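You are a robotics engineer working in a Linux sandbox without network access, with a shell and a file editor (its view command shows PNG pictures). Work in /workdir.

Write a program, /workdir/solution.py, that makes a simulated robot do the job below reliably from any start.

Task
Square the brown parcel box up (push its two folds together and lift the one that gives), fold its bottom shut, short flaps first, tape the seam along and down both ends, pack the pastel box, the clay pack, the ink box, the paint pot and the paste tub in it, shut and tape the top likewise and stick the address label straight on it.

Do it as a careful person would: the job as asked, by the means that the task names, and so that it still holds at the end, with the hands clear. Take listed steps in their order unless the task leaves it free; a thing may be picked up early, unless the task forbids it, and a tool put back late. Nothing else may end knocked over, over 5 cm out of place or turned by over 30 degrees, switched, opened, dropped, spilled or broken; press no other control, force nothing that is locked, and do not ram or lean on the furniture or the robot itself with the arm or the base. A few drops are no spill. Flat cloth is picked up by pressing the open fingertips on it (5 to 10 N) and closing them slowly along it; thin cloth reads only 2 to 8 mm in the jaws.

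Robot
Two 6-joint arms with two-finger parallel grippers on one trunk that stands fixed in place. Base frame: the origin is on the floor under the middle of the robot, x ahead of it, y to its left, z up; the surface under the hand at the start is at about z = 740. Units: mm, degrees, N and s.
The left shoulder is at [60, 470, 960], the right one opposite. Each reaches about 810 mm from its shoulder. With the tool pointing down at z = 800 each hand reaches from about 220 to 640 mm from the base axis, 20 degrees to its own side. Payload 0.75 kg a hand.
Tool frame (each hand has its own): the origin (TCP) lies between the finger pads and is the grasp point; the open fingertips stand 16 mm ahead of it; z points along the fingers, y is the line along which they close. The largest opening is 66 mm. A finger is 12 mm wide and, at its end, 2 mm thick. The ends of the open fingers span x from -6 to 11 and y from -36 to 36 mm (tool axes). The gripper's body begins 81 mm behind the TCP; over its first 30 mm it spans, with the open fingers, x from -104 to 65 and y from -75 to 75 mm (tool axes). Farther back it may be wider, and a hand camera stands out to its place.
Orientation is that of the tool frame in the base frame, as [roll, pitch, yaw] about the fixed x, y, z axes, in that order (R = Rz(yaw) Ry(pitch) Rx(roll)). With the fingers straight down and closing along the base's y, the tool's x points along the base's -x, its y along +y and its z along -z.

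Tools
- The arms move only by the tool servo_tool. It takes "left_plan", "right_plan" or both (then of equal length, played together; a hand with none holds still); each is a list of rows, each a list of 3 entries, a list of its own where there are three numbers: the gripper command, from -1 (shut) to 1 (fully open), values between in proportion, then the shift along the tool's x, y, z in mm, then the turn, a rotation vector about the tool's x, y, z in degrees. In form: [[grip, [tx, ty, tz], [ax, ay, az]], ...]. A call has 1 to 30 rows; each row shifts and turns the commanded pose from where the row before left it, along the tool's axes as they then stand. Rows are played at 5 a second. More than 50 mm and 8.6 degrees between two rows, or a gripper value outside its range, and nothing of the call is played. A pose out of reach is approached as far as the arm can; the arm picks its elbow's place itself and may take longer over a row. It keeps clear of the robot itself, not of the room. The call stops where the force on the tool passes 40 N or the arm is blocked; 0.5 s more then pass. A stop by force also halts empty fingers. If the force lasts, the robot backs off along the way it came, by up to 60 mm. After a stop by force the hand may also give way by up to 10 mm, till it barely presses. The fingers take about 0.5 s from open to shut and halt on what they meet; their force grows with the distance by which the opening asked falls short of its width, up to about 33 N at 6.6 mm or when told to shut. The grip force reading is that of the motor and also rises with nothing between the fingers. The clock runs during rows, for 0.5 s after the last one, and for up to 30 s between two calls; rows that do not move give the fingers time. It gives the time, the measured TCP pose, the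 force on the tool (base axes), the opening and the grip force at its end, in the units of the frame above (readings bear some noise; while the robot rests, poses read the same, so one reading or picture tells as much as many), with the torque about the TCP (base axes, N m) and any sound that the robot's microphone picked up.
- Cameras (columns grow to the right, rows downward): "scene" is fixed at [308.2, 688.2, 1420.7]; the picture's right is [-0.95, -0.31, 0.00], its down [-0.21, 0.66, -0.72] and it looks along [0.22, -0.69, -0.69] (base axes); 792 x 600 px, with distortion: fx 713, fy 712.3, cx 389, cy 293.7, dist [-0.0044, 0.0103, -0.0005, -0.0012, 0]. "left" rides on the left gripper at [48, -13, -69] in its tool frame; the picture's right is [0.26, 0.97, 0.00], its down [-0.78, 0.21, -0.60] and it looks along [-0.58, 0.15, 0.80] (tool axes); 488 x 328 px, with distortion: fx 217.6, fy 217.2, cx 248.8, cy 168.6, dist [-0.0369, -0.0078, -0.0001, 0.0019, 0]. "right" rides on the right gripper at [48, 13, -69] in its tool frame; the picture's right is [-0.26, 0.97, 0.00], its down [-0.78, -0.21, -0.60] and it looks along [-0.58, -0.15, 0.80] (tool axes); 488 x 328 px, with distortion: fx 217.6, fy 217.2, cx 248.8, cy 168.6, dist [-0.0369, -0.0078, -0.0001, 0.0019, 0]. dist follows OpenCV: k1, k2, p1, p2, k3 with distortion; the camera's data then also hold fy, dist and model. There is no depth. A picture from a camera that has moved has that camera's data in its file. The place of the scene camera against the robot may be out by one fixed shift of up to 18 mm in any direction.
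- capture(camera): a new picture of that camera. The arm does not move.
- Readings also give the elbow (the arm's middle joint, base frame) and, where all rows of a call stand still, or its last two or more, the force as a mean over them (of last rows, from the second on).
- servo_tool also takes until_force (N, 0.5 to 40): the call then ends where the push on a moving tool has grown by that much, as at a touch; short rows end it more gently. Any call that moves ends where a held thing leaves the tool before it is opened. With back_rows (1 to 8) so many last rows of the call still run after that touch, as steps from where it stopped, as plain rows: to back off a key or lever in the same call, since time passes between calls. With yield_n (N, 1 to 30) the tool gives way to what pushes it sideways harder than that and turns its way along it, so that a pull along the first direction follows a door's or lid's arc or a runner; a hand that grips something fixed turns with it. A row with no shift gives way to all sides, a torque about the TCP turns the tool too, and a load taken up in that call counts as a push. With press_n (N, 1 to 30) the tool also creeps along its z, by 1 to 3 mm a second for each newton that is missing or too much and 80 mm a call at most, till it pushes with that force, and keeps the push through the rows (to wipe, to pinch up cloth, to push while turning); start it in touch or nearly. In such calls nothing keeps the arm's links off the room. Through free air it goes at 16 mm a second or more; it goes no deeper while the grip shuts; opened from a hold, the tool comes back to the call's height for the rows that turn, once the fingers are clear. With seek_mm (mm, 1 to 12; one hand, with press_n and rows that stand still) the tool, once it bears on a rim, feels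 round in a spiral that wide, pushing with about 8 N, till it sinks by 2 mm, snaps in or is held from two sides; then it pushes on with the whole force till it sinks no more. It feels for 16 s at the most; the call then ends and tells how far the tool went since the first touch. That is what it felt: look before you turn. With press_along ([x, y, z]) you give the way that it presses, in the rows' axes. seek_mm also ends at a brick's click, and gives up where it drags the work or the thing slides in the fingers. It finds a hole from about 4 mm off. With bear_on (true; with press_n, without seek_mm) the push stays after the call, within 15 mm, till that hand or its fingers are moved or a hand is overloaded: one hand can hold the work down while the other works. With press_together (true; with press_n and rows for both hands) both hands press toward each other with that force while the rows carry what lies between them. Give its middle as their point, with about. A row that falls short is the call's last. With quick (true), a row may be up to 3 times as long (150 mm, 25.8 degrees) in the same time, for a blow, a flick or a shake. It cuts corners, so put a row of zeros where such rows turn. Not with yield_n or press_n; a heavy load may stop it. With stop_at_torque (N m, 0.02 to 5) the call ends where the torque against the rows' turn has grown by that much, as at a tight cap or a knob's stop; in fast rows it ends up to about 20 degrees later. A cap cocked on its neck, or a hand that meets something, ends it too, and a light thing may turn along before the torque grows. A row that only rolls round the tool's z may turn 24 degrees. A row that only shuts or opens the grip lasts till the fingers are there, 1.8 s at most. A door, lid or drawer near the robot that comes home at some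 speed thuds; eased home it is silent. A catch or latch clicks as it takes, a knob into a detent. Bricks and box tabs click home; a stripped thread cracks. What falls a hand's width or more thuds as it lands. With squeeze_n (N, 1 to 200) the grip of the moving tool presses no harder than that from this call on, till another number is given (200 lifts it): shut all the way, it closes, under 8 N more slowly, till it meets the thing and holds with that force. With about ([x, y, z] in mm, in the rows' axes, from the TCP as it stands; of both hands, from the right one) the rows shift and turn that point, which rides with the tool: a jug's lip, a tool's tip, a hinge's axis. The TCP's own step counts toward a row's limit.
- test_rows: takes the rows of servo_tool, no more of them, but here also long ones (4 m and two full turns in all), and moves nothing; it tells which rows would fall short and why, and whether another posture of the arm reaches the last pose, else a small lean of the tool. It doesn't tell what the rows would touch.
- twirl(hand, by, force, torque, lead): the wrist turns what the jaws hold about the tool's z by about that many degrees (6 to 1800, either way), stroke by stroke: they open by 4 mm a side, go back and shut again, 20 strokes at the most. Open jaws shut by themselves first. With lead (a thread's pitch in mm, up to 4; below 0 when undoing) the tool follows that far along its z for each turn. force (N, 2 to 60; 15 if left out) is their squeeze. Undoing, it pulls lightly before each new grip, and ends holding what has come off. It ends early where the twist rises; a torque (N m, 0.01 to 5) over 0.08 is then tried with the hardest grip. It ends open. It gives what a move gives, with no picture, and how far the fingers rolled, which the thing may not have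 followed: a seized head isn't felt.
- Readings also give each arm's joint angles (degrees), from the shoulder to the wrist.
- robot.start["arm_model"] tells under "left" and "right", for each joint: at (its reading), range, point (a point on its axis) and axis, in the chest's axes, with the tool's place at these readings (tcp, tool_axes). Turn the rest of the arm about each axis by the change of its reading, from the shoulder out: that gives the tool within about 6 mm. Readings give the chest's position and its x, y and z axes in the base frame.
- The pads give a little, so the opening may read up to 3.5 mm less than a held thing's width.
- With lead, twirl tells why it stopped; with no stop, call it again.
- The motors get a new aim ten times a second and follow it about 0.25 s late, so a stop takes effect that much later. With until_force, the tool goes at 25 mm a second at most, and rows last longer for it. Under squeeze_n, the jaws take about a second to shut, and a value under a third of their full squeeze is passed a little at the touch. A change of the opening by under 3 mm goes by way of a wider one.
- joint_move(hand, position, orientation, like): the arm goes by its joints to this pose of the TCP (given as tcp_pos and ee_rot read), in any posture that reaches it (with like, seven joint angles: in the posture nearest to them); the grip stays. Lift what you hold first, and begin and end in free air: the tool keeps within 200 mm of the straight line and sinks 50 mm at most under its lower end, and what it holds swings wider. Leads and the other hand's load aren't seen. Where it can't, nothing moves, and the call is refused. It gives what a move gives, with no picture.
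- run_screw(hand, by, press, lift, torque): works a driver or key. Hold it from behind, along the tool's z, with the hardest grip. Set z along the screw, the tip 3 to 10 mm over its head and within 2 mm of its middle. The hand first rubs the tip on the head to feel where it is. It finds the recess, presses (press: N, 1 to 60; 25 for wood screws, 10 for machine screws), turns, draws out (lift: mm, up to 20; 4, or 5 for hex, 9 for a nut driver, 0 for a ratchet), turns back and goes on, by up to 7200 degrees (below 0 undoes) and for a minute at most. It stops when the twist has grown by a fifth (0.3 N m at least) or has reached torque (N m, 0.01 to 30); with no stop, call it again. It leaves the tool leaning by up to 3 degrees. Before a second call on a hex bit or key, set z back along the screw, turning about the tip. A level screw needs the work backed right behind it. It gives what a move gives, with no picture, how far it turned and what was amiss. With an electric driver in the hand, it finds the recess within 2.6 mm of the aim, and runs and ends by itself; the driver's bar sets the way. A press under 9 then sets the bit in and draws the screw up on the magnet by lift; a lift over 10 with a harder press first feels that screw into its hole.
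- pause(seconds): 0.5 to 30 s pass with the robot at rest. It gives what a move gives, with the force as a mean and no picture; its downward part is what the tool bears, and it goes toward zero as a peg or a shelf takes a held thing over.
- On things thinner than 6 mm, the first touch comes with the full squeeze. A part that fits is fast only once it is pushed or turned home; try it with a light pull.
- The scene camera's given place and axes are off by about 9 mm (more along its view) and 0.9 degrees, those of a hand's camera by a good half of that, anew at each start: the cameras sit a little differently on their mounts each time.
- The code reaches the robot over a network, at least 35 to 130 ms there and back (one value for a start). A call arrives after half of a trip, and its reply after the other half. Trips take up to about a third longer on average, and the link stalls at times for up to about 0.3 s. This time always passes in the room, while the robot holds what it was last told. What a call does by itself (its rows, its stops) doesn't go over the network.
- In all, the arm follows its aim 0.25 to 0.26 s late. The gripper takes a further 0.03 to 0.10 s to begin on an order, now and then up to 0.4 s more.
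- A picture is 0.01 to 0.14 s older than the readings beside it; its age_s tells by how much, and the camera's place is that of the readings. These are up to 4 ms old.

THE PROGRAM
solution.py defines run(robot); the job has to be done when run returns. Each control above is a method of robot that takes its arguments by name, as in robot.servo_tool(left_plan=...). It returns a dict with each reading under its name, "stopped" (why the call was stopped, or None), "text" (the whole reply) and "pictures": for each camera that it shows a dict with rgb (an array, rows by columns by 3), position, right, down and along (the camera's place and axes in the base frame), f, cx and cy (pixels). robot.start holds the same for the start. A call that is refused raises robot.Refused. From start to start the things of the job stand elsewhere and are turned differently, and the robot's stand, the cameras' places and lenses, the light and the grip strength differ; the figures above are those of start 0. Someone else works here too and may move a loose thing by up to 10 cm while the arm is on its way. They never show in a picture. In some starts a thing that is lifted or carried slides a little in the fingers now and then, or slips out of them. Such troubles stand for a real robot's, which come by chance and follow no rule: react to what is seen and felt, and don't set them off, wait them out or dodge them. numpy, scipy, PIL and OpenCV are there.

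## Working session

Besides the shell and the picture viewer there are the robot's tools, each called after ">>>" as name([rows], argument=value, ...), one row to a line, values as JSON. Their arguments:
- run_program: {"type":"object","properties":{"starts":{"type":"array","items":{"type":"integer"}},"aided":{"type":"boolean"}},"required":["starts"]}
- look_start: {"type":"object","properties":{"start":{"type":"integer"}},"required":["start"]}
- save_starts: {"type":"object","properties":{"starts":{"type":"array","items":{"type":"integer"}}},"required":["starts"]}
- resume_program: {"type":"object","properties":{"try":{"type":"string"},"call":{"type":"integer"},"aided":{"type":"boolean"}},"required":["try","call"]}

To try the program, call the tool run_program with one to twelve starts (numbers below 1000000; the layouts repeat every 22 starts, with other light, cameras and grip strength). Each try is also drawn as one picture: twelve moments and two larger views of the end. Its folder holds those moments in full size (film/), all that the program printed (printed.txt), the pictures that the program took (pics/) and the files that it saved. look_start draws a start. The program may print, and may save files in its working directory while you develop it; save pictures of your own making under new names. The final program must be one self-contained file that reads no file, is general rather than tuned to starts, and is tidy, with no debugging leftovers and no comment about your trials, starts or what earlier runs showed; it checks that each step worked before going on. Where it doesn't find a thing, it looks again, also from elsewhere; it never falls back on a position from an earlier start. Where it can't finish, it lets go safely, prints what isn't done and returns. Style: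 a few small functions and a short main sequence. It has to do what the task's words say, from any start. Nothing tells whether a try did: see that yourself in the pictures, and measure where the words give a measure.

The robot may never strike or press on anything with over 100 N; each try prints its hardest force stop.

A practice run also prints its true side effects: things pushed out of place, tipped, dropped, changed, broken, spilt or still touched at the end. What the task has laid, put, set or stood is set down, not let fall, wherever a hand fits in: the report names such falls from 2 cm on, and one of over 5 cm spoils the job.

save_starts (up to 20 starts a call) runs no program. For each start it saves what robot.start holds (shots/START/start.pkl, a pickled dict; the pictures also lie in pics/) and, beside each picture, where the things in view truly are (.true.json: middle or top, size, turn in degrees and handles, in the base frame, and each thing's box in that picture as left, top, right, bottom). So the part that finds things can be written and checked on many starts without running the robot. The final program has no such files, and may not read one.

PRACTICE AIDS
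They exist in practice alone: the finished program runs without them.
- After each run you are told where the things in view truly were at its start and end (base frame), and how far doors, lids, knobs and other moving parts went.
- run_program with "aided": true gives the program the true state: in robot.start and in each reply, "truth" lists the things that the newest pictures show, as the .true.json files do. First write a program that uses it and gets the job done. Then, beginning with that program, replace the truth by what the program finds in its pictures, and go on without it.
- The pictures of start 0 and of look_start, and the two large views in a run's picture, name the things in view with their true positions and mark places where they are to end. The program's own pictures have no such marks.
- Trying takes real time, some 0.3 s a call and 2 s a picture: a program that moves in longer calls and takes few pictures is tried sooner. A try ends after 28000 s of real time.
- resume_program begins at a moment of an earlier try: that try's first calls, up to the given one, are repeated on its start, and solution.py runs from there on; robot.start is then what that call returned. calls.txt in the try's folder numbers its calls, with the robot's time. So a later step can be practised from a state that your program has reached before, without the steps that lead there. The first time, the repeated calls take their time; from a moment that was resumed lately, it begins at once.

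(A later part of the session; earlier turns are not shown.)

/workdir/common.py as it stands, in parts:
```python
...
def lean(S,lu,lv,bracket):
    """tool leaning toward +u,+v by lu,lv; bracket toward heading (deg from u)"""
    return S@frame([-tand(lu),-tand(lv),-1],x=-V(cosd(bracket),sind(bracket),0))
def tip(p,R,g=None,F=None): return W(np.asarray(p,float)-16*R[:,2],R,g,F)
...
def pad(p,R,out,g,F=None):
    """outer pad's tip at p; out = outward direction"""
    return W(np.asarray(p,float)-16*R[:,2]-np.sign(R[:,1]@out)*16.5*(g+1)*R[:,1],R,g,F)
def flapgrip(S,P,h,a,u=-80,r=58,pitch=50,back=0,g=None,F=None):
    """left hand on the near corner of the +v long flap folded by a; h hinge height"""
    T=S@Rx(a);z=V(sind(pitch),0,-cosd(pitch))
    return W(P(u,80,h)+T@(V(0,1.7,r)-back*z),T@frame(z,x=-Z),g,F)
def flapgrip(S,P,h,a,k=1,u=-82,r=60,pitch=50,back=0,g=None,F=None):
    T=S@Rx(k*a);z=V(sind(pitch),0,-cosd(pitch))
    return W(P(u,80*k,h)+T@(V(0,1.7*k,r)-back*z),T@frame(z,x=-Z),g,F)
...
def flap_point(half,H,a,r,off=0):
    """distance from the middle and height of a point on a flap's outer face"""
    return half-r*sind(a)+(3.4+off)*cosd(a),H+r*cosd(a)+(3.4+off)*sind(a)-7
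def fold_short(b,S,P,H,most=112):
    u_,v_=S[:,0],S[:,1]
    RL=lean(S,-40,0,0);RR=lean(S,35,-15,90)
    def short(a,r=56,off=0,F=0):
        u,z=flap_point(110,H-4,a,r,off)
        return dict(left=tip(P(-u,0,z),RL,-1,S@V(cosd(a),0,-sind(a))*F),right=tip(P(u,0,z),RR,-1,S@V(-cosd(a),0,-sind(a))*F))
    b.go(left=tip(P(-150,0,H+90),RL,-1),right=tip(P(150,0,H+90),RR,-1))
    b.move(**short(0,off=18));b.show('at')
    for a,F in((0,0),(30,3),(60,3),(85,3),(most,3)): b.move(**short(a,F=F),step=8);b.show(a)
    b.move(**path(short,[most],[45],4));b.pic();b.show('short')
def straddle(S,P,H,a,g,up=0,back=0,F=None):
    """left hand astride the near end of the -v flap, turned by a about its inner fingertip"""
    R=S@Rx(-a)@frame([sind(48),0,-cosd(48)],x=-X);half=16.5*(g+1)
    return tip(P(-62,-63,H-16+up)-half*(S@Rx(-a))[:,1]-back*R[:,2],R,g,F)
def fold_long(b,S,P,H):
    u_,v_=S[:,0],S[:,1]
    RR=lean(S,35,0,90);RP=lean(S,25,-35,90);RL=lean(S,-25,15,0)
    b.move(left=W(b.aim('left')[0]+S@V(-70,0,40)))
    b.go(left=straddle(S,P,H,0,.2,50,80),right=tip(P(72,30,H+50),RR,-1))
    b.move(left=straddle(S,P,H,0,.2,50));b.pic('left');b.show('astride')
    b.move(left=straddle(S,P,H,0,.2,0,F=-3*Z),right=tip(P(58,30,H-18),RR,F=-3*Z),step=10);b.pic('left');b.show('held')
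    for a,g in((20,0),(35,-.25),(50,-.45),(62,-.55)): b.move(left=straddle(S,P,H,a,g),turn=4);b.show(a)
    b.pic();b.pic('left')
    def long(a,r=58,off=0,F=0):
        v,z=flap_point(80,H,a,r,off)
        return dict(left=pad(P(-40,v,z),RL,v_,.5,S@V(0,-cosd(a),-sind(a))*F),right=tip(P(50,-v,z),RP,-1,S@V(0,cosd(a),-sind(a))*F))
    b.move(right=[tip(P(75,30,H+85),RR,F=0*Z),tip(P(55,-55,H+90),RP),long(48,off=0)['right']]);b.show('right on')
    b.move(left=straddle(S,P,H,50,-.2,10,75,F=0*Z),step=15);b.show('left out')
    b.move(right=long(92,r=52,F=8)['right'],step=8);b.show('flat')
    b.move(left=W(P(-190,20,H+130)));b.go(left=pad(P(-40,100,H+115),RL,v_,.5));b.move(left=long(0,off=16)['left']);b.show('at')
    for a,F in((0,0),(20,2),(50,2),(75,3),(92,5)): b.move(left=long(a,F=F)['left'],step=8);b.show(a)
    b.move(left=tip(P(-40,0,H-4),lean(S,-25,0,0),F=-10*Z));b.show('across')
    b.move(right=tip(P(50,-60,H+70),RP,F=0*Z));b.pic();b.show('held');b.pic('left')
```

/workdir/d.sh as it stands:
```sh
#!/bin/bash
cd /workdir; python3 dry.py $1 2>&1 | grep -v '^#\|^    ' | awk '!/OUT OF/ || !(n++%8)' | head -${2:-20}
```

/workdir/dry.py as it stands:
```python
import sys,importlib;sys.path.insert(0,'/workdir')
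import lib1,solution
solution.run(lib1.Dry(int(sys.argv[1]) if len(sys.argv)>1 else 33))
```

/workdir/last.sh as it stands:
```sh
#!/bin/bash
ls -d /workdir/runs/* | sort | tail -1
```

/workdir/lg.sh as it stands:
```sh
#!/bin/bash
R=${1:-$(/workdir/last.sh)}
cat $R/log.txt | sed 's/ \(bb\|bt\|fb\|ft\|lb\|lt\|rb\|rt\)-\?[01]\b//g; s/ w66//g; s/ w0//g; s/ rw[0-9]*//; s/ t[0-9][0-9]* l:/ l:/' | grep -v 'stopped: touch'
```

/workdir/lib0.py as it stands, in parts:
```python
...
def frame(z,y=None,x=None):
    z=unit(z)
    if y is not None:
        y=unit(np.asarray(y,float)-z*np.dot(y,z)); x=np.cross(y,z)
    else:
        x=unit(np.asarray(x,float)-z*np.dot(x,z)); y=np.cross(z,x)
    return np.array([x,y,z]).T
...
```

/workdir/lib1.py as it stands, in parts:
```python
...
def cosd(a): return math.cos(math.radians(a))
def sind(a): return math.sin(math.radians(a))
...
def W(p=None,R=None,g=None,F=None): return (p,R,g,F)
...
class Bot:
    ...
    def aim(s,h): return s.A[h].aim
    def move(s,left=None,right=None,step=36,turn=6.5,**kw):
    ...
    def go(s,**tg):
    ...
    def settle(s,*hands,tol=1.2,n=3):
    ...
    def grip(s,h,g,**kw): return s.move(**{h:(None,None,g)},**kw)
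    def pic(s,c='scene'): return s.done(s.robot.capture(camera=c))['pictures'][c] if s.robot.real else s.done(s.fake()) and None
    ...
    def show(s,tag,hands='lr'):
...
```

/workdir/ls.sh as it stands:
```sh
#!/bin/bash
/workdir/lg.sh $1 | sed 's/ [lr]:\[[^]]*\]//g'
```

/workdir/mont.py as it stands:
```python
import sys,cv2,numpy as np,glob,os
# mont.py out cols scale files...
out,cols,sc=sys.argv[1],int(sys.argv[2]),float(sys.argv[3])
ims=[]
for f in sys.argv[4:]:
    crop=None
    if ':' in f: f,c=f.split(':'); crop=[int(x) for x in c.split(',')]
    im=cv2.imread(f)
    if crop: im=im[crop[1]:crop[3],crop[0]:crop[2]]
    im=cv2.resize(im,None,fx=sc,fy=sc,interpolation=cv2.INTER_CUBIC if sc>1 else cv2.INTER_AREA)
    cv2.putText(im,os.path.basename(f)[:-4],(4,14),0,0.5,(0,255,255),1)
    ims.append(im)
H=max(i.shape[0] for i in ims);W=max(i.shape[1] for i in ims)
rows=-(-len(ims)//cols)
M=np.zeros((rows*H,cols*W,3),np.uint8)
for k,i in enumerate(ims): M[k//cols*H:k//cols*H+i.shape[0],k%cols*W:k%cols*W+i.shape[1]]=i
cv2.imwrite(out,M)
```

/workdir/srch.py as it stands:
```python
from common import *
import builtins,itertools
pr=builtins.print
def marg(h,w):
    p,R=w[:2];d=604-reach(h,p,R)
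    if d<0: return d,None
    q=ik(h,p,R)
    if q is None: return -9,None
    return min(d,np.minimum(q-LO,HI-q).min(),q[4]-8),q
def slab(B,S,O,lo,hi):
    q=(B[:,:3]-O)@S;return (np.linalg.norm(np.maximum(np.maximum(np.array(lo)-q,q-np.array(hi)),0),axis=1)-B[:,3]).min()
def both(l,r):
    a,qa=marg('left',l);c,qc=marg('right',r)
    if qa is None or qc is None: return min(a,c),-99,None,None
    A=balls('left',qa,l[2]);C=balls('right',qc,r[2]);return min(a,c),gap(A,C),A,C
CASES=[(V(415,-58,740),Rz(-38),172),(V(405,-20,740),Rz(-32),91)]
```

```bash
cd /workdir; cat >> srch.py <<'EOF'
def hull(w,s=1):
    P=[]
    def box(x,y,z,n=(3,3,2)): P.extend(itertools.product(np.linspace(*x,n[0]),np.linspace(*y,n[1]),np.linspace(*z,n[2])))
    for t in (.3,.5,.7,.85,1):
        for k in(-1,1): P.extend((x,k*(w/2+e),16-58*t) for x in(-6-16*t,6+24*t) for e in(0,2+19*t))
    box((-20,20),(-76,76),(-98,-72),(2,13,2));box((20,59),(13*s-11,13*s+11),(-80,-58),(4,2,2));box((20,65),(13*s-11,13*s+11),(-111,-80),(3,2,2));box((-104,-35),(-22,22),(-135,-100),(8,3,2))
    P.extend((32*cosd(a),32*sind(a),z) for a in range(0,360,45) for z in range(-220,-99,12))
    return np.array(P,float)
def pts(w,h,S,O): return (w[0]+hull(33*(w[2]+1),1 if h=='right' else -1)@w[1].T-O)@S
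def flapd(Q,H,k,a):
    q=(Q-V(0,80*k,H))@Rx(k*a);d=np.abs(q-V(0,1.7*k,40))-V(110,1.7,40);return (np.linalg.norm(np.maximum(d,0),axis=1)).min()-2
def bodyd(Q,H):
    d=np.abs(Q-V(0,0,H/2-8))-V(113,83,H/2);return np.linalg.norm(np.maximum(d,0),axis=1).min()
EOF
cat > t7.py <<'EOF'
from srch import *
for k in (-1,1):
  res=[]
  for lu,lv,br,v,u in itertools.product((-15,0,15,30,42),(-30,-20,-10,0),range(-60,210,30),(-50,-25,0,25,50),(60,)):
    m=[];s=[]
    for O,S,H in CASES:
        w=tip(O+S@V(u,v,H-10),lean(S,lu,lv,br),-1);m.append(marg('right',w)[0])
    if min(m)<3: continue
    Q=pts(w,'right',S,O);s=[flapd(Q,H,-k,0)]+[flapd(Q,H,k,a) for a in range(0,53,4)]
    res.append((round(min(min(m),min(s))),lu,lv,br,v,round(min(m)),round(min(s))))
  pr(k)
  for r in sorted(res,reverse=True)[:8]: pr(r)
EOF
python3 t7.py
```

```text
-1
(3, 0, -10, 60, 50, 10, 3)
(2, 42, -30, 30, 50, 7, 2)
(1, 42, -30, -60, 50, 7, 1)
(1, 30, -20, -60, 50, 7, 1)
(1, 0, -10, -60, 50, 10, 1)
(-1, 30, -20, 60, 50, 7, -1)
(-1, 30, -20, 30, 50, 7, -1)
(-1, 15, -10, -60, 25, 14, -1)
1
(9, 42, -20, 30, 0, 13, 9)
(6, 42, -10, 30, -25, 12, 6)
(4, 42, -10, 120, 0, 4, 5)
(3, 42, 0, 180, -50, 11, 3)
(3, 42, 0, 0, -50, 11, 3)
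(3, 30, 0, 180, -50, 18, 3)
(3, 30, 0, 0, -50, 18, 3)
(3, 15, 0, 180, -50, 24, 3)
```

```bash
cd /workdir; sed -i 's/(-15,0,15,30,42),(-30,-20,-10,0),range(-60,210,30),(-50,-25,0,25,50),(60,)/(42,50,58,64),(-50,-40,-30,-20,-10),range(-60,210,30),(-50,-25,0,25,50),(70,80)/; s/s=\[flapd(Q,H,-k,0)\]/s=[flapd(Q,H,-k,0),bodyd(Q,H)+8]/; s/lu,lv,br,v,round/lu,lv,br,v,u,round/; s/H-10/H-6/' t7.py; python3 t7.py
```

```text
-1
(7, 50, -40, 0, 50, 70, 7, 7)
(6, 50, -30, 180, 25, 70, 6, 7)
(6, 42, -30, 180, 25, 80, 12, 6)
(5, 50, -40, 0, 50, 80, 5, 9)
(5, 42, -30, 30, 50, 70, 6, 5)
(4, 50, -30, 180, 25, 80, 4, 8)
(4, 42, -30, 180, 50, 80, 4, 6)
(4, 42, -30, 120, 50, 80, 4, 4)
1
(11, 50, -20, 0, -25, 70, 12, 11)
(11, 42, -20, 30, 0, 80, 11, 12)
(10, 50, -20, 0, -25, 80, 10, 11)
(10, 50, -30, 0, 0, 80, 11, 10)
(10, 42, -20, 180, 0, 80, 11, 10)
(10, 42, -20, 180, -25, 80, 17, 10)
(10, 42, -20, 0, 0, 80, 11, 10)
(10, 42, -20, 0, -25, 80, 17, 10)
```

```bash
cd /workdir; python3 - <<'EOF'
s=open('common.py').read()
s=s.replace("RR=lean(S,35,-15,90)","RR=lean(S,35,-22,0)").replace("right=tip(P(150,0,H+90),RR,-1))","right=tip(P(138,-15,H+90),RR,-1))")
s=s[:s.index('def straddle')]+'''def straddle(S,P,H,a,g,up=0,back=0,F=None):
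    """left hand astride the near end of the +v flap, turned by a about its inner fingertip"""
    R=S@Rx(a)@frame([sind(48),0,-cosd(48)],x=-X);half=16.5*(g+1)
    return tip(P(-62,63,H-16+up)+half*(S@Rx(a))[:,1]-back*R[:,2],R,g,F)
def fold_long(b,S,P,H):
    u_,v_=S[:,0],S[:,1]
    RR=lean(S,44,-22,0);RL=lean(S,-35,-5,0)
    b.move(left=W(b.aim('left')[0]+S@V(-90,0,40)))
    b.go(left=straddle(S,P,H,0,.2,50,80),right=tip(P(85,-12,H+45),RR,-1))
    b.move(left=straddle(S,P,H,0,.2,50));b.pic('left');b.show('astride')
    b.move(left=straddle(S,P,H,0,.2,0,F=-3*Z),right=tip(P(70,-12,H-12),RR,F=-4*Z),step=10);b.pic('left');b.show('held')
    for a,g in((20,0),(35,-.25),(50,-.45),(62,-.55)): b.move(left=straddle(S,P,H,a,g),turn=4);b.show(a)
    b.pic();b.pic('left')
    def long(a,r=58,off=0,F=0):
        v,z=flap_point(80,H,a,r,off)
        return dict(left=pad(P(-40,-v,z),RL,-v_,.5,S@V(0,cosd(a),-sind(a))*F),right=tip(P(60,v,z),RR,-1,S@V(0,-cosd(a),-sind(a))*F))
    b.move(right=[tip(P(85,-12,H+75),RR,F=0*Z),long(45,off=25)['right'],long(52,off=0)['right']]);b.show('right on')
    b.move(left=straddle(S,P,H,50,-.2,10,75,F=0*Z),step=15);b.show('left out')
    b.move(right=long(92,r=52,F=8)['right'],step=8);b.show('flat')
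    b.move(left=W(P(-170,-20,H+130)));b.go(left=pad(P(-60,-100,H+115),RL,-v_,.5));b.move(left=long(0,off=16)['left']);b.show('at')
    for a,F in((0,0),(20,2),(50,2),(75,3),(92,5)): b.move(left=long(a,F=F)['left'],step=8);b.show(a)
    b.move(left=tip(P(-40,0,H-4),lean(S,-25,0,0),F=-10*Z));b.show('across')
    b.move(right=tip(P(80,0,H+90),RR,F=0*Z));b.pic();b.show('held');b.pic('left')
'''
open('common.py','w').write(s)
EOF
./d.sh 33
```

```text
  WARN #88 box right [37 28 22 17 13 10  8  7  7 25]
[419. -60. 740.]
  WARN #98 box right [-22 -22 -19 -14]
OUT OF REACH right [508.3 -60.5 977.1] 611.4120503130852
```

```bash
cd /workdir; python3 - <<'EOF'
s=open('common.py').read()
s=s.replace("right=tip(P(60,v,z),RR,-1,S@V(0,-cosd(a)","right=tip(P(72,v,z),lean(S,36,-32,0),-1,S@V(0,-cosd(a)").replace("long(45,off=25)['right']","long(52,r=64,off=22)['right']").replace("long(52,off=0)['right']","long(52,r=64)['right']").replace("long(92,r=52,F=8)","long(92,r=58,F=8)")
open('common.py','w').write(s)
EOF
./d.sh 33
```

```text
  WARN #88 box right [37 28 22 17 13 10  8  7  7 25]
[419. -60. 740.]
  WARN #98 box right [-22 -22 -19 -14]
```

>>> resume_program(try="043_start33", call=87, aided=true)

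```text
start 33: the program ran to its end; ended at 219 s after 36 calls; force stops 0; side effects: pc carton back bottom is still touched; pc carton front bottom is still touched; picture: runs/064_start33/film.png
truly, at the start (base frame, mm): brown parcel box middle [465.0, -25.0, 742.0], turned -90.0 degrees; pastel box middle [524.0, 411.0, 757.0], turned 19.0 degrees; brown parcel box inside top [425.0, -25.0, 823.0], turned -90.0 degrees; clay pack middle [508.0, 320.0, 760.0], turned 19.0 degrees; ink box middle [529.0, 243.0, 773.0], turned 19.0 degrees; paint pot middle [607.0, 355.0, 769.0], turned 109.0 degrees; paste tub middle [619.0, 274.0, 764.0], turned 109.0 degrees; address label middle [679.0, -180.0, 815.0], turned -90.0 degrees; goods tray middle [550.0, 335.0, 745.0], turned 19.0 degrees; brown parcel box front bottom flap middle [379.0, -25.0, 742.0], turned to 0.0 degrees (shut 90.0, open 0.0); brown parcel box left bottom flap middle [383.0, 5.0, 748.0], turned to 0.0 degrees (shut 90.0, open 0.0); brown parcel box back bottom flap middle [379.0, -185.0, 751.0], turned to 0.0 degrees (shut 90.0, open 0.0); brown parcel box right bottom flap middle [383.0, -215.0, 745.0], turned to -0.0 degrees (shut 90.0, open 0.0); brown parcel box left wall middle [465.0, 5.0, 748.0], turned to 2.0 degrees (shut 90.0, open 0.0); brown parcel box back wall middle [465.0, -185.0, 751.0], turned to 178.0 degrees (shut 90.0, open 0.0); brown parcel box right wall middle [465.0, -215.0, 745.0], turned to 2.0 degrees (shut 90.0, open 0.0)
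truly, at the end (base frame, mm): brown parcel box middle [463.0, 4.0, 866.0], turned 129.0 degrees; pastel box middle [524.0, 411.0, 757.0], turned 19.0 degrees; brown parcel box inside top [399.0, -47.0, 906.0], turned 129.0 degrees; clay pack middle [508.0, 320.0, 760.0], turned 19.0 degrees; ink box middle [529.0, 243.0, 773.0], turned 19.0 degrees; paint pot middle [607.0, 355.0, 769.0], turned 109.0 degrees; paste tub middle [619.0, 274.0, 764.0], turned 109.0 degrees; address label middle [679.0, -180.0, 815.0], turned -90.0 degrees; brown parcel box right bottom flap middle [358.0, 7.0, 908.0], turned to 90.0 degrees (shut 90.0, open 0.0); brown parcel box back bottom flap middle [371.0, -78.0, 913.0], turned to 88.5 degrees (shut 90.0, open 0.0); brown parcel box front bottom flap middle [431.0, -22.0, 912.0], turned to 90.3 degrees (shut 90.0, open 0.0); brown parcel box right wall middle [331.0, 37.0, 866.0], turned to 92.3 degrees (shut 90.0, open 0.0); brown parcel box back wall middle [339.0, -104.0, 866.0], turned to 87.7 degrees (shut 90.0, open 0.0); brown parcel box left bottom flap middle [444.0, -107.0, 908.0], turned to 90.0 degrees (shut 90.0, open 0.0); brown parcel box left wall middle [471.0, -137.0, 866.0], turned to 92.3 degrees (shut 90.0, open 0.0); brown parcel box back top flap middle [344.0, -100.0, 780.0], turned to 7.4 degrees (shut 90.0, open 0.0)
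truly, parts that move: brown parcel box front bottom flap turns from 90 (shut) to 0 (open) degrees: 0 at the start, -4.4 to 90.3 on the way, 90.3 at the end; brown parcel box left bottom flap turns from 90 (shut) to 0 (open) degrees: 0 at the start, 0 to 109.4 on the way, 90 at the end; brown parcel box back bottom flap turns from 90 (shut) to 0 (open) degrees: 0 at the start, -6.6 to 90.3 on the way, 88.5 at the end; brown parcel box right bottom flap turns from 90 (shut) to 0 (open) degrees: -0 at the start, -1.5 to 120 on the way, 90 at the end; brown parcel box left wall turns from 90 (shut) to 0 (open) degrees: 2 at the start, 2 to 92.3 on the way, 92.3 at the end; brown parcel box back wall turns from 90 (shut) to 0 (open) degrees: 178 at the start, 87.7 to 178 on the way, 87.7 at the end; brown parcel box right wall turns from 90 (shut) to 0 (open) degrees: 2 at the start, 2 to 92.3 on the way, 92.3 at the end; brown parcel box back top flap turns from 90 (shut) to 0 (open) degrees: -0.5 at the start, -0.5 to 7.4 on the way, 7.4 at the end
```

```bash
cd /workdir; ./ls.sh | cut -c1-150; R=$(./last.sh); python3 mont.py v/a.png 4 0.6 $(ls $R/pics/*.png | tail -7)
```

```text
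  WARN #88 box right [37 28 21 16 12  9  7  7  7 25]
#89 at e[-1 0 6] F[0 0 2] e[0 2 10] F[1 0 2] | box[478 -2 866] y141 t90 lw83 rb-2
#90 0 e[-1 0 6] F[-3 6 -1] e[2 -1 9] F[9 4 0] | box[475 0 866] y142 t90 lb2 lw83 rb3
#91 30 e[-7 -2 6] F[-7 8 1] e[7 -9 9] F[14 1 2] | box[476 -6 866] y143 t90 bb-2 fb-2 lb24 lw81 rb26
#92 60 e[-6 -3 9] F[-6 9 7] e[9 -11 12] F[11 -1 4] | box[476 -6 866] y142 t90 bb-4 fb-4 lb51 lw84 rb53
#93 85 e[-3 -2 19] F[-13 19 15] e[15 -15 21] F[5 -7 19] | box[478 -5 866] y142 t90 bb-7 fb-4 lb66 lw86 rb72
#94 112 e[2 1 7] F[0 -2 4] e[10 -7 16] F[2 -1 12] | box[477 -1 866] y139 t90 lb108 lw88 rb120
#96 short e[1 -1 9] F[3 -5 -1] e[0 0 10] F[-7 -3 0] | box[473 2 866] y137 t90 lb56 lw88 rb61
[414.8 -55.5 740. ]
  WARN #98 box right [-22 -20 -16 -14]
#100 astride e[0 0 8] F[-2 3 0] w40 e[0 0 9] F[6 2 -2] | box[473 2 866] y137 t90 lb56 lw88 rb61
#102 held e[2 0 9] F[1 -1 4] w40 e[-2 0 2] F[0 1 6] | box[472 2 866] y137 t90 lb105 lw88 rb104
#103 20 e[1 -1 7] F[-1 2 4] w33 e[-3 0 1] F[0 1 5] | box[472 2 866] y137 t90 lb106 lw88 rb109
#104 35 e[5 2 11] F[-3 7 9] w25 e[-3 0 1] F[0 1 4] | box[468 -2 866] y138 t90 fb12 ft-2 lb106 lw88 rb105
#105 50 e[2 -4 21] F[-3 7 16] w18 e[-3 1 0] F[0 1 5] | box[466 -4 866] y138 t90 bt5 fb31 lb106 lw88 rb102
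#106 62 e[-17 -18 26] F[-9 8 28] w15 e[-4 1 0] F[-1 0 6] | box[450 -19 869] y138 t92 fb37 lb109 lw88 rb99
#109 right on e[-11 -18 26] F[-4 -1 19] w12 e[0 4 21] F[8 6 6] | box[458 -16 870] y138 t91 fb44 lb89 lw88 rb98
#110 left out e[0 -2 9] F[1 -5 -2] w26 e[-2 5 21] F[5 3 3] | box[451 -1 867] y136 t90 fb40 lb86 lw90 rb86
#111 flat e[-1 -2 8] F[2 -5 -2] w26 e[1 -1 10] F[2 3 18] | box[455 -1 866] y133 t90 fb90 lb90 lw90 rb90
#114 at e[-2 0 9] F[1 0 2] w49 e[1 -1 10] F[2 2 16] | box[455 -1 866] y133 t90 fb90 lb90 lw90 rb90
#115 0 e[-10 -4 7] F[2 -10 0] w49 e[1 -1 10] F[2 1 16] | box[455 -1 866] y133 t90 bb3 fb90 lb90 lw90 rb90
#116 20 e[-13 -5 9] F[-1 -11 1] w50 e[1 0 10] F[2 4 15] | box[462 3 866] y129 t90 bb10 fb90 lb90 lw92 rb90
#117 50 e[-18 -12 20] F[-2 -12 5] w50 e[1 1 10] F[0 3 15] | box[462 3 866] y129 t90 bb27 fb90 lb90 lw92 rb90
#118 75 e[-8 -8 12] F[0 -4 7] w50 e[1 0 10] F[0 3 15] | box[462 3 866] y129 t90 bb69 fb90 lb90 lw92 rb90
#119 92 e[-8 -6 10] F[-1 -4 11] w49 e[1 0 10] F[-1 1 14] | box[462 3 866] y129 t90 bb90 fb90 lb90 lw92 rb90
#120 across e[-6 -4 9] F[0 -1 12] w49 e[0 0 10] F[0 2 15] | box[462 3 866] y129 t90 bb88 fb90 lb90 lw92 rb90
#122 held e[-5 -3 9] F[-1 1 13] w49 e[-1 0 8] F[-7 -2 -1] | box[463 4 866] y129 t90 bb88 bt7 fb90 lb90 lw92 rb90
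```

View /workdir/v/a.png

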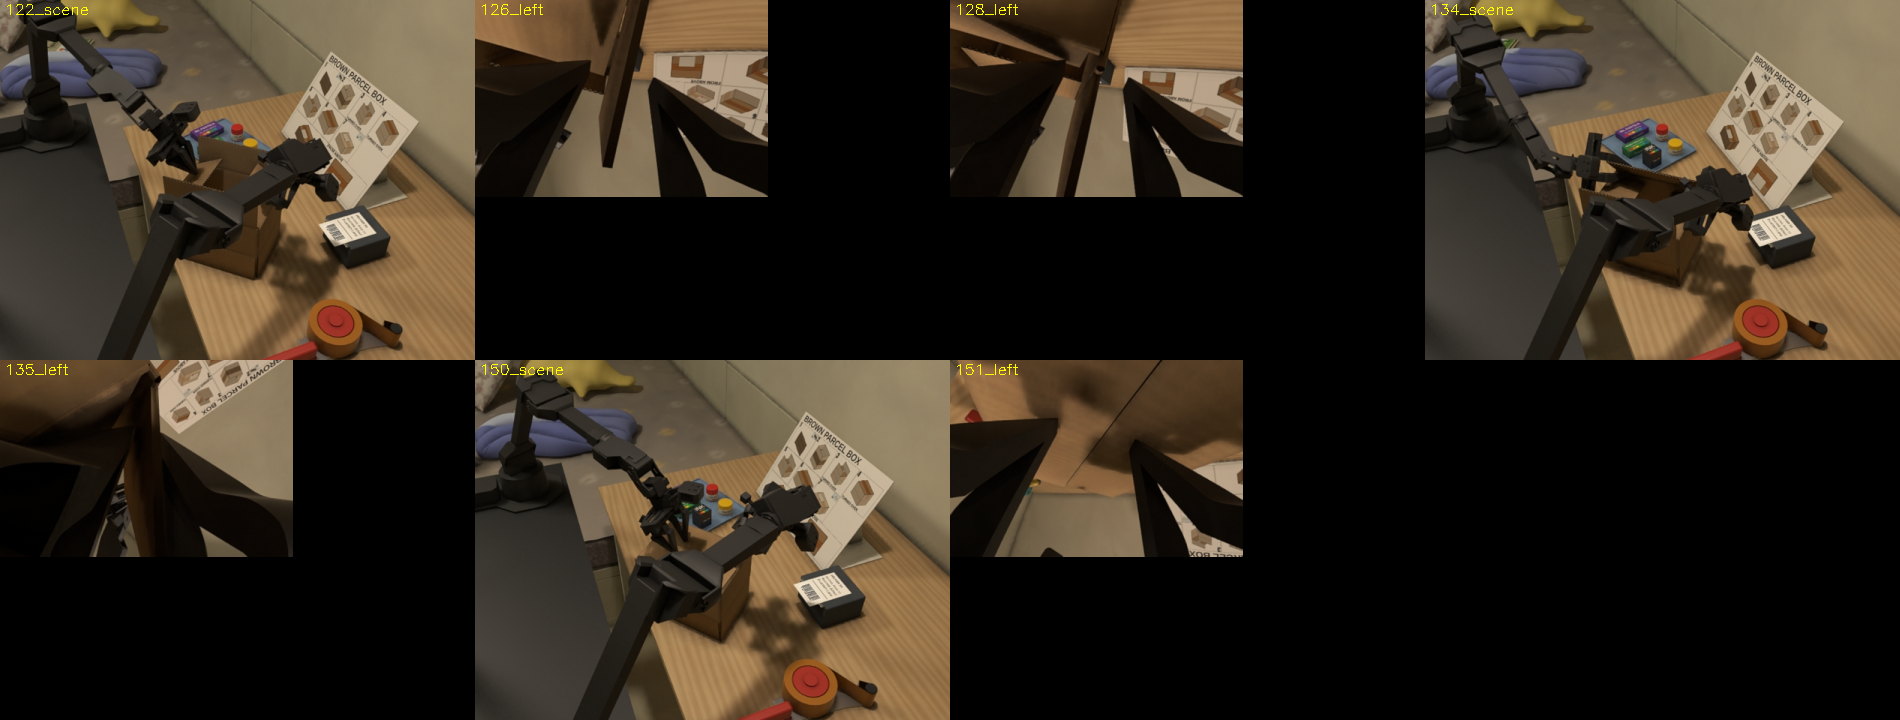

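```bash
cd /workdir; python3 - <<'EOF'
s=open('common.py').read()
s=s[:s.index('def fold_short')]+'''def fold_short(b,S,P,H,most=112,skew=40):
    u_,v_=S[:,0],S[:,1]
    RL=lean(S,-44,0,0);RR=lean(S,22,-22,90)
    def short(a,r=56,off=0,F=0):
        u,z=flap_point(110,H-4,a,r,off)
        return dict(left=tip(P(-u,-skew*.7,z),RL,-1,S@V(cosd(a),.15*skew/40,-sind(a))*F),right=tip(P(u,skew*.3,z),RR,-1,S@V(-cosd(a),-.15*skew/40,-sind(a))*F))
    b.go(left=tip(P(-150,-20,H+100),RL,-1),right=tip(P(138,0,H+100),RR,-1))
    b.move(**short(0,off=18));b.show('at')
    for a,F in((0,0),(12,3.5),(35,3.5),(60,3.5),(85,3.5),(most,3.5)): b.move(**short(a,F=F),step=8);b.show(a)
    b.move(right=[short(85,F=2)['right'],short(60)['right'],tip(P(60,-12,H+75),RR)],left=short(106,46,F=3.5)['left']);b.pic();b.show('short')
def fold_long(b,S,P,H):
    u_,v_=S[:,0],S[:,1]
    RH=lean(S,0,-3,90);RR=lean(S,30,-32,0);RL=lean(S,-35,-5,0)
    b.move(right=tip(P(16,-12,H+60),RH,1));b.settle('right');b.pic('right')
    b.move(right=[tip(P(15,-12,H+35),RH),tip(P(8,-12,H+15),RH,F=-2*Z),tip(P(4,-12,H-8),RH,F=-3*Z),tip(P(1,-12,H-28),RH,F=-5*Z)],step=8);b.pic('right');b.show('two')
    G=lambda a,**k:flapgrip(S,P,H-5,a,**k)
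    b.move(left=[W(b.aim('left')[0]+S@V(-45,0,45),F=0*Z),W(b.aim('left')[0]+S@V(-90,0,70))]);b.pic('right');b.show('left out')
    b.move(left=G(0,back=70,g=.6));b.move(left=G(0));b.grip('left',-1);b.move(left=G(0,F=-5*Z));b.show('grip')
    for a in (25,55): b.move(left=G(a,F=-7*Z-v_*2),turn=4);b.show(a)
    def long(a,r=58,off=0,F=0):
        v,z=flap_point(80,H,a,r,off)
        return dict(left=pad(P(-30,-v,z),RL,-v_,.5,S@V(0,cosd(a),-sind(a))*F),right=tip(P(45,v,z),RR,-1,S@V(0,-cosd(a),-sind(a))*F))
    b.move(right=[tip(P(0,-15,H+15),RH,F=0*Z),tip(P(20,-20,H+100),RH)]);b.show('right out')
    b.move(left=G(68,F=-7*Z),right=tip(P(45,20,H+95),RR,-1));b.move(right=long(60,r=62)['right']);b.show('right on')
    b.move(left=G(58,F=0*Z));b.grip('left',-.4);b.move(left=G(55,back=70));b.show('left out')
    b.move(right=long(92,r=58,F=14)['right'],step=8);b.show('flat')
    b.move(left=W(P(-170,-20,H+130)));b.go(left=pad(P(-60,-100,H+115),RL,-v_,.5));b.move(left=long(0,off=16)['left']);b.show('at')
    for a,F in((0,0),(12,4),(35,4.5),(60,4.5),(92,6)): b.move(left=long(a,F=F)['left'],right=W(F=-14*Z-v_*F*cosd(a)*.6),step=8);b.show(a)
    b.move(left=tip(P(-40,0,H-4),lean(S,-25,0,0),F=-10*Z));b.show('across')
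    b.move(right=tip(P(80,0,H+90),RR,F=0*Z));b.pic();b.show('held');b.pic('left')
'''
open('common.py','w').write(s)
EOF
./d.sh 33
```

```text
[419. -60. 740.]
  WARN #98 {'arms': (-3, 5)}
  WARN #100 {'arms': (-17, 7)}
  WARN #118 box left [49 37 25 15  9 11 16 24 37]
```

```bash
cd /workdir; cat > t8.py <<'EOF'
from srch import *
from scipy.spatial import cKDTree
O,S,H=CASES[0];P=lambda u,v,z:O+S@V(u,v,z)
for lu,v,r in((-44,-28,46),(-44,0,46),(-48,-28,42),(-44,25,46)):
    u,z=flap_point(110,H-4,106,r);l=tip(P(-u,v,z),lean(S,lu,0,0),-1)
    for dz in(-8,-28):
        w=tip(P(1,-12,H+dz),lean(S,0,-3,90),1);x,y,A,C=both(l,w)
        D=np.linalg.norm(A[:,None,:3]-C[None,:,:3],axis=2)-A[:,None,3]-C[None,:,3];i,j=np.unravel_index(D.argmin(),D.shape)
        pr(lu,v,dz,round(y),i,j,(A[i,:3]-O)@S,(C[j,:3]-O)@S,round(cKDTree(pts(l,'left',S,O)).query(pts(w,'right',S,O))[0].min()))
EOF
python3 t8.py
```

```text
-44 -28 -8 5 16 12 [-96.9 -28.  302.8] [-59.  -17.3 264.9] 19
-44 -28 -28 19 6 7 [-89.9 -22.  177.5] [-41.  -15.  201.9] 25
-44 0 -8 6 16 12 [-96.9  -0.  302.8] [-59.  -17.3 264.9] 18
-44 0 -28 19 2 7 [-89.9  -6.  177.5] [-41.  -15.  201.9] 26
-48 -28 -8 15 16 12 [-111.2  -28.   301.3] [-59.  -17.3 264.9] 28
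-48 -28 -28 24 4 6 [-73.1 -27.  156.7] [-38.  -13.9 180. ] 29
-44 25 -8 18 16 12 [-96.9  25.  302.8] [-59.  -17.3 264.9] 18
-44 25 -28 28 3 7 [-105.1   16.   193.3] [-41.  -15.  201.9] 28
```

```bash
cd /workdir; cat > t8.py <<'EOF'
from srch import *
from scipy.spatial import cKDTree
res=[]
for lu,lv,br,r in itertools.product((-46,-52),(-15,0,15),(-60,-40,-20,0,20,40,60),(44,)):
    m=[];g=[];s=[]
    for O,S,H in CASES:
        P=lambda u,v,z:O+S@V(u,v,z)
        for a,rr in((0,56),(60,56),(104,r)):
            u,z=flap_point(110,H-4,a,rr);l=tip(P(-u,-25,z+7),lean(S,lu,lv,br),-1);Q=pts(l,'left',S,O);m.append(marg('left',l)[0]);s+=[flapd(Q,H,1,0),flapd(Q,H,-1,0),bodyd(Q,H)+6]
        for du,dz in((16,60),(15,35),(8,15),(4,-8),(1,-28)):
            w=tip(P(du,-12,H+dz+7),lean(S,0,-3,90),1);g.append(cKDTree(Q).query(pts(w,'right',S,O))[0].min())
    res.append((round(min(min(m),min(g)-5,min(s))),lu,lv,br,round(min(m)),round(min(g)),round(min(s))))
for r in sorted(res,reverse=True)[:12]: pr(r)
EOF
python3 t8.py
```

```text
(6, -46, 0, 20, 19, 12, 6)
(6, -46, 0, -20, 19, 20, 6)
(6, -46, 0, -40, 19, 11, 6)
(6, -46, 0, -60, 19, 19, 6)
(6, -46, -15, -20, 33, 20, 6)
(6, -46, -15, -40, 33, 20, 6)
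(6, -52, 0, 0, 17, 27, 6)
(6, -52, 0, -20, 17, 29, 6)
(6, -52, 0, -40, 17, 17, 6)
(6, -52, 0, -60, 17, 25, 6)
(6, -52, -15, 0, 30, 25, 6)
(6, -52, -15, -20, 30, 26, 6)
```

```bash
cd /workdir; sed -i 's/RL=lean(S,-44,0,0);RR=lean(S,22,-22,90)/RL=lean(S,-49,-8,-12);RR=lean(S,22,-22,90)/; s/short(106,46,F=3.5)/short(103,46,F=3.5)/; s/b.go(left=pad(P(-60,-100,H+115)/b.move(left=pad(P(-60,-100,H+115)/' common.py; ./d.sh 33
```

```text
[419. -60. 740.]
```

>>> resume_program(try="043_start33", call=87, aided=true)

```text
start 33: the program ran to its end; ended at 235 s after 44 calls; force stops 1, the hardest at 40 N; side effects: pc carton front bottom is still touched; picture: runs/065_start33/film.png
truly, at the start (base frame, mm): brown parcel box middle [465.0, -25.0, 742.0], turned -90.0 degrees; pastel box middle [524.0, 411.0, 757.0], turned 19.0 degrees; brown parcel box inside top [425.0, -25.0, 823.0], turned -90.0 degrees; clay pack middle [508.0, 320.0, 760.0], turned 19.0 degrees; ink box middle [529.0, 243.0, 773.0], turned 19.0 degrees; paint pot middle [607.0, 355.0, 769.0], turned 109.0 degrees; paste tub middle [619.0, 274.0, 764.0], turned 109.0 degrees; address label middle [679.0, -180.0, 815.0], turned -90.0 degrees; goods tray middle [550.0, 335.0, 745.0], turned 19.0 degrees; brown parcel box front bottom flap middle [379.0, -25.0, 742.0], turned to 0.0 degrees (shut 90.0, open 0.0); brown parcel box left bottom flap middle [383.0, 5.0, 748.0], turned to 0.0 degrees (shut 90.0, open 0.0); brown parcel box back bottom flap middle [379.0, -185.0, 751.0], turned to 0.0 degrees (shut 90.0, open 0.0); brown parcel box right bottom flap middle [383.0, -215.0, 745.0], turned to -0.0 degrees (shut 90.0, open 0.0); brown parcel box left wall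 middle [465.0, 5.0, 748.0], turned to 2.0 degrees (shut 90.0, open 0.0); brown parcel box back wall middle [465.0, -185.0, 751.0], turned to 178.0 degrees (shut 90.0, open 0.0); brown parcel box right wall middle [465.0, -215.0, 745.0], turned to 2.0 degrees (shut 90.0, open 0.0)
truly, at the end (base frame, mm): brown parcel box middle [465.0, -18.0, 866.0], turned 138.0 degrees; pastel box middle [524.0, 411.0, 757.0], turned 19.0 degrees; brown parcel box inside top [410.0, -78.0, 906.0], turned 138.0 degrees; clay pack middle [508.0, 320.0, 760.0], turned 19.0 degrees; ink box middle [529.0, 243.0, 773.0], turned 19.0 degrees; paint pot middle [607.0, 355.0, 769.0], turned 109.0 degrees; paste tub middle [619.0, 274.0, 764.0], turned 109.0 degrees; address label middle [679.0, -180.0, 815.0], turned -90.0 degrees; brown parcel box right bottom flap middle [354.0, -30.0, 909.0], turned to 89.2 degrees (shut 90.0, open 0.0); brown parcel box front bottom flap middle [438.0, -48.0, 916.0], turned to 84.8 degrees (shut 90.0, open 0.0); brown parcel box right wall middle [325.0, -1.0, 866.0], turned to 87.6 degrees (shut 90.0, open 0.0); brown parcel box back bottom flap middle [349.0, -135.0, 953.0], turned to -1.4 degrees (shut 90.0, open 0.0); brown parcel box left bottom flap middle [461.0, -123.0, 908.0], turned to 89.6 degrees (shut 90.0, open 0.0); brown parcel box back wall middle [350.0, -135.0, 866.0], turned to 92.4 degrees (shut 90.0, open 0.0); brown parcel box left wall middle [490.0, -151.0, 866.0], turned to 87.6 degrees (shut 90.0, open 0.0); brown parcel box right top flap middle [325.0, -1.0, 784.0], turned to 0.1 degrees (shut 90.0, open 0.0)
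truly, parts that move: brown parcel box front bottom flap turns from 90 (shut) to 0 (open) degrees: 0 at the start, -8.3 to 90.3 on the way, 84.8 at the end; brown parcel box left bottom flap turns from 90 (shut) to 0 (open) degrees: 0 at the start, 0 to 119.1 on the way, 89.6 at the end; brown parcel box back bottom flap turns from 90 (shut) to 0 (open) degrees: 0 at the start, -4 to 0.8 on the way, -1.4 at the end; brown parcel box right bottom flap turns from 90 (shut) to 0 (open) degrees: -0 at the start, -1.5 to 111.8 on the way, 89.2 at the end; brown parcel box left wall turns from 90 (shut) to 0 (open) degrees: 2 at the start, 2 to 102.2 on the way, 87.6 at the end; brown parcel box back wall turns from 90 (shut) to 0 (open) degrees: 178 at the start, 77.8 to 178 on the way, 92.4 at the end; brown parcel box right wall turns from 90 (shut) to 0 (open) degrees: 2 at the start, 2 to 102.2 on the way, 87.6 at the end; brown parcel box back top flap turns from 90 (shut) to 0 (open) degrees: -0.5 at the start, -0.5 to 2.3 on the way, 2.3 at the end
```

```bash
cd /workdir; ./ls.sh | cut -c1-150; R=$(./last.sh); python3 mont.py v/a.png 4 0.6 $(ls $R/pics/*.png | tail -6)
```

```text
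#89 at e[-1 0 7] F[0 0 1] e[0 1 10] F[2 1 2] | box[478 -2 866] y141 t90 lw83 rb-2
#90 0 e[-2 -1 7] F[-2 6 0] e[1 0 9] F[8 4 0] | box[478 -2 866] y141 t90 lb2 lw83 rb2
#91 12 e[0 0 6] F[-5 7 0] e[-3 1 9] F[12 2 1] | box[452 18 866] y141 t90 lb11 lw102 rb12
#92 35 e[-2 0 7] F[-6 9 4] e[5 -8 12] F[13 0 3] | box[449 15 866] y143 t90 bb-3 fb-5 lb23 lw102 rb31
#93 60 e[-7 -4 12] F[-8 9 8] e[16 -19 15] F[12 -3 6] | box[451 5 866] y143 t90 bb-4 fb-8 lb37 lw99 rb52
#94 85 e[-7 -8 17] F[-4 4 11] e[16 -13 15] F[7 -1 11] | box[460 1 866] y145 t90 bb-2 fb-3 lb76 lw93 rb77
#95 112 e[6 1 15] F[0 -1 11] e[2 -5 4] F[0 1 4] | box[459 1 866] y144 t90 bb-2 fb-2 lb119 lw92 rb112
#97 short e[3 2 7] F[2 -5 1] e[-2 0 11] F[6 4 1] | box[462 5 866] y146 t90 bb-2 bt2 fb-2 lb61 lw88 rb112
[413.5 -60.9 740. ]
#104 two e[2 3 7] F[2 -3 0] e[2 -2 1] F[2 1 5] | box[461 6 866] y146 t90 bb-2 lb110 lw88 rb112
#106 left out e[0 -2 8] F[1 -4 -1] e[1 -2 0] F[2 0 6] | box[461 6 866] y146 t90 bb-2 bt2 lb111 lw88 rb101
#110 grip e[1 -1 7] F[-1 4 7] w2 e[1 -2 -1] F[2 1 5] | box[461 6 866] y146 t90 bb-2 bt2 fb-2 lb111 lw88 rb101
#111 25 e[2 -1 10] F[3 4 13] w2 e[1 -2 -1] F[0 -2 5] | box[461 5 866] y146 t90 bb-2 bt2 fb20 lb112 lw88 rb101
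#112 55 e[-1 -4 10] F[2 1 14] w2 e[0 -2 -1] F[1 1 4] | box[460 5 867] y146 t90 bb-2 bt2 fb53 lb112 lw88 rb101
#113 right out e[-3 -5 9] F[3 1 14] w3 e[-4 0 8] F[-5 -5 -2] | box[459 4 867] y146 t90 bb-2 fb54 lb89 lw88 rb86
  stopped: stopped in row 2 (right hand): the force on the tool passed its limit at 40 N (the readings are from after the
#115 right on e[0 -2 9] F[-1 3 4] w2 e[0 0 0] F[0 0 3] | box[462 8 866] y147 t90 fb66 lb89 lw88 rb87
#118 left out e[0 -6 33] F[1 -6 -1] w20 e[1 -1 0] F[1 0 1] | box[464 -11 866] y138 t90 fb40 lb89 lw88 rb84
#119 flat e[0 -4 33] F[0 -5 -2] w20 e[2 -4 10] F[3 1 27] | box[468 -7 866] y138 t90 bb-3 fb90 lb90 lw88 rb90
#122 at e[0 -4 34] F[0 -1 2] w50 e[2 -4 10] F[3 2 26] | box[468 -7 866] y138 t90 bb-3 fb90 ft4 lb90 lw88 rb90
#123 0 e[-2 -6 34] F[4 -11 3] w50 e[2 -4 10] F[4 2 27] | box[468 -7 866] y138 t90 bb-3 fb90 ft4 lb90 lw88 rb90
#124 12 e[25 11 35] F[4 -8 1] w50 e[1 -5 10] F[1 2 27] | box[467 -7 866] y138 t90 bb-3 fb90 ft4 lb90 lw88 rb90
#125 35 e[20 10 30] F[4 -8 1] w50 e[1 -5 10] F[-1 0 26] | box[467 -7 866] y138 t90 bb-3 fb90 lb90 lw88 rb90
#126 60 e[12 4 27] F[4 -8 0] w50 e[1 -5 10] F[-2 0 26] | box[467 -8 866] y138 t90 bb-3 fb90 lb90 lw88 rb90
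#127 92 e[0 -2 20] F[0 0 2] w50 e[1 -5 10] F[-3 -2 24] | box[467 -8 866] y138 t90 bb-3 fb90 lb90 lw88 rb90
#128 across e[-3 0 13] F[-3 7 -1] w50 e[1 -5 10] F[-4 0 24] | box[467 -8 866] y138 t90 bb-3 fb90 lb90 lw88 rb90
#130 held e[-3 -1 14] F[-3 6 1] w49 e[-3 -2 9] F[2 1 -2] | box[465 -18 866] y138 t90 fb85 lb90 lw88 rb89
```

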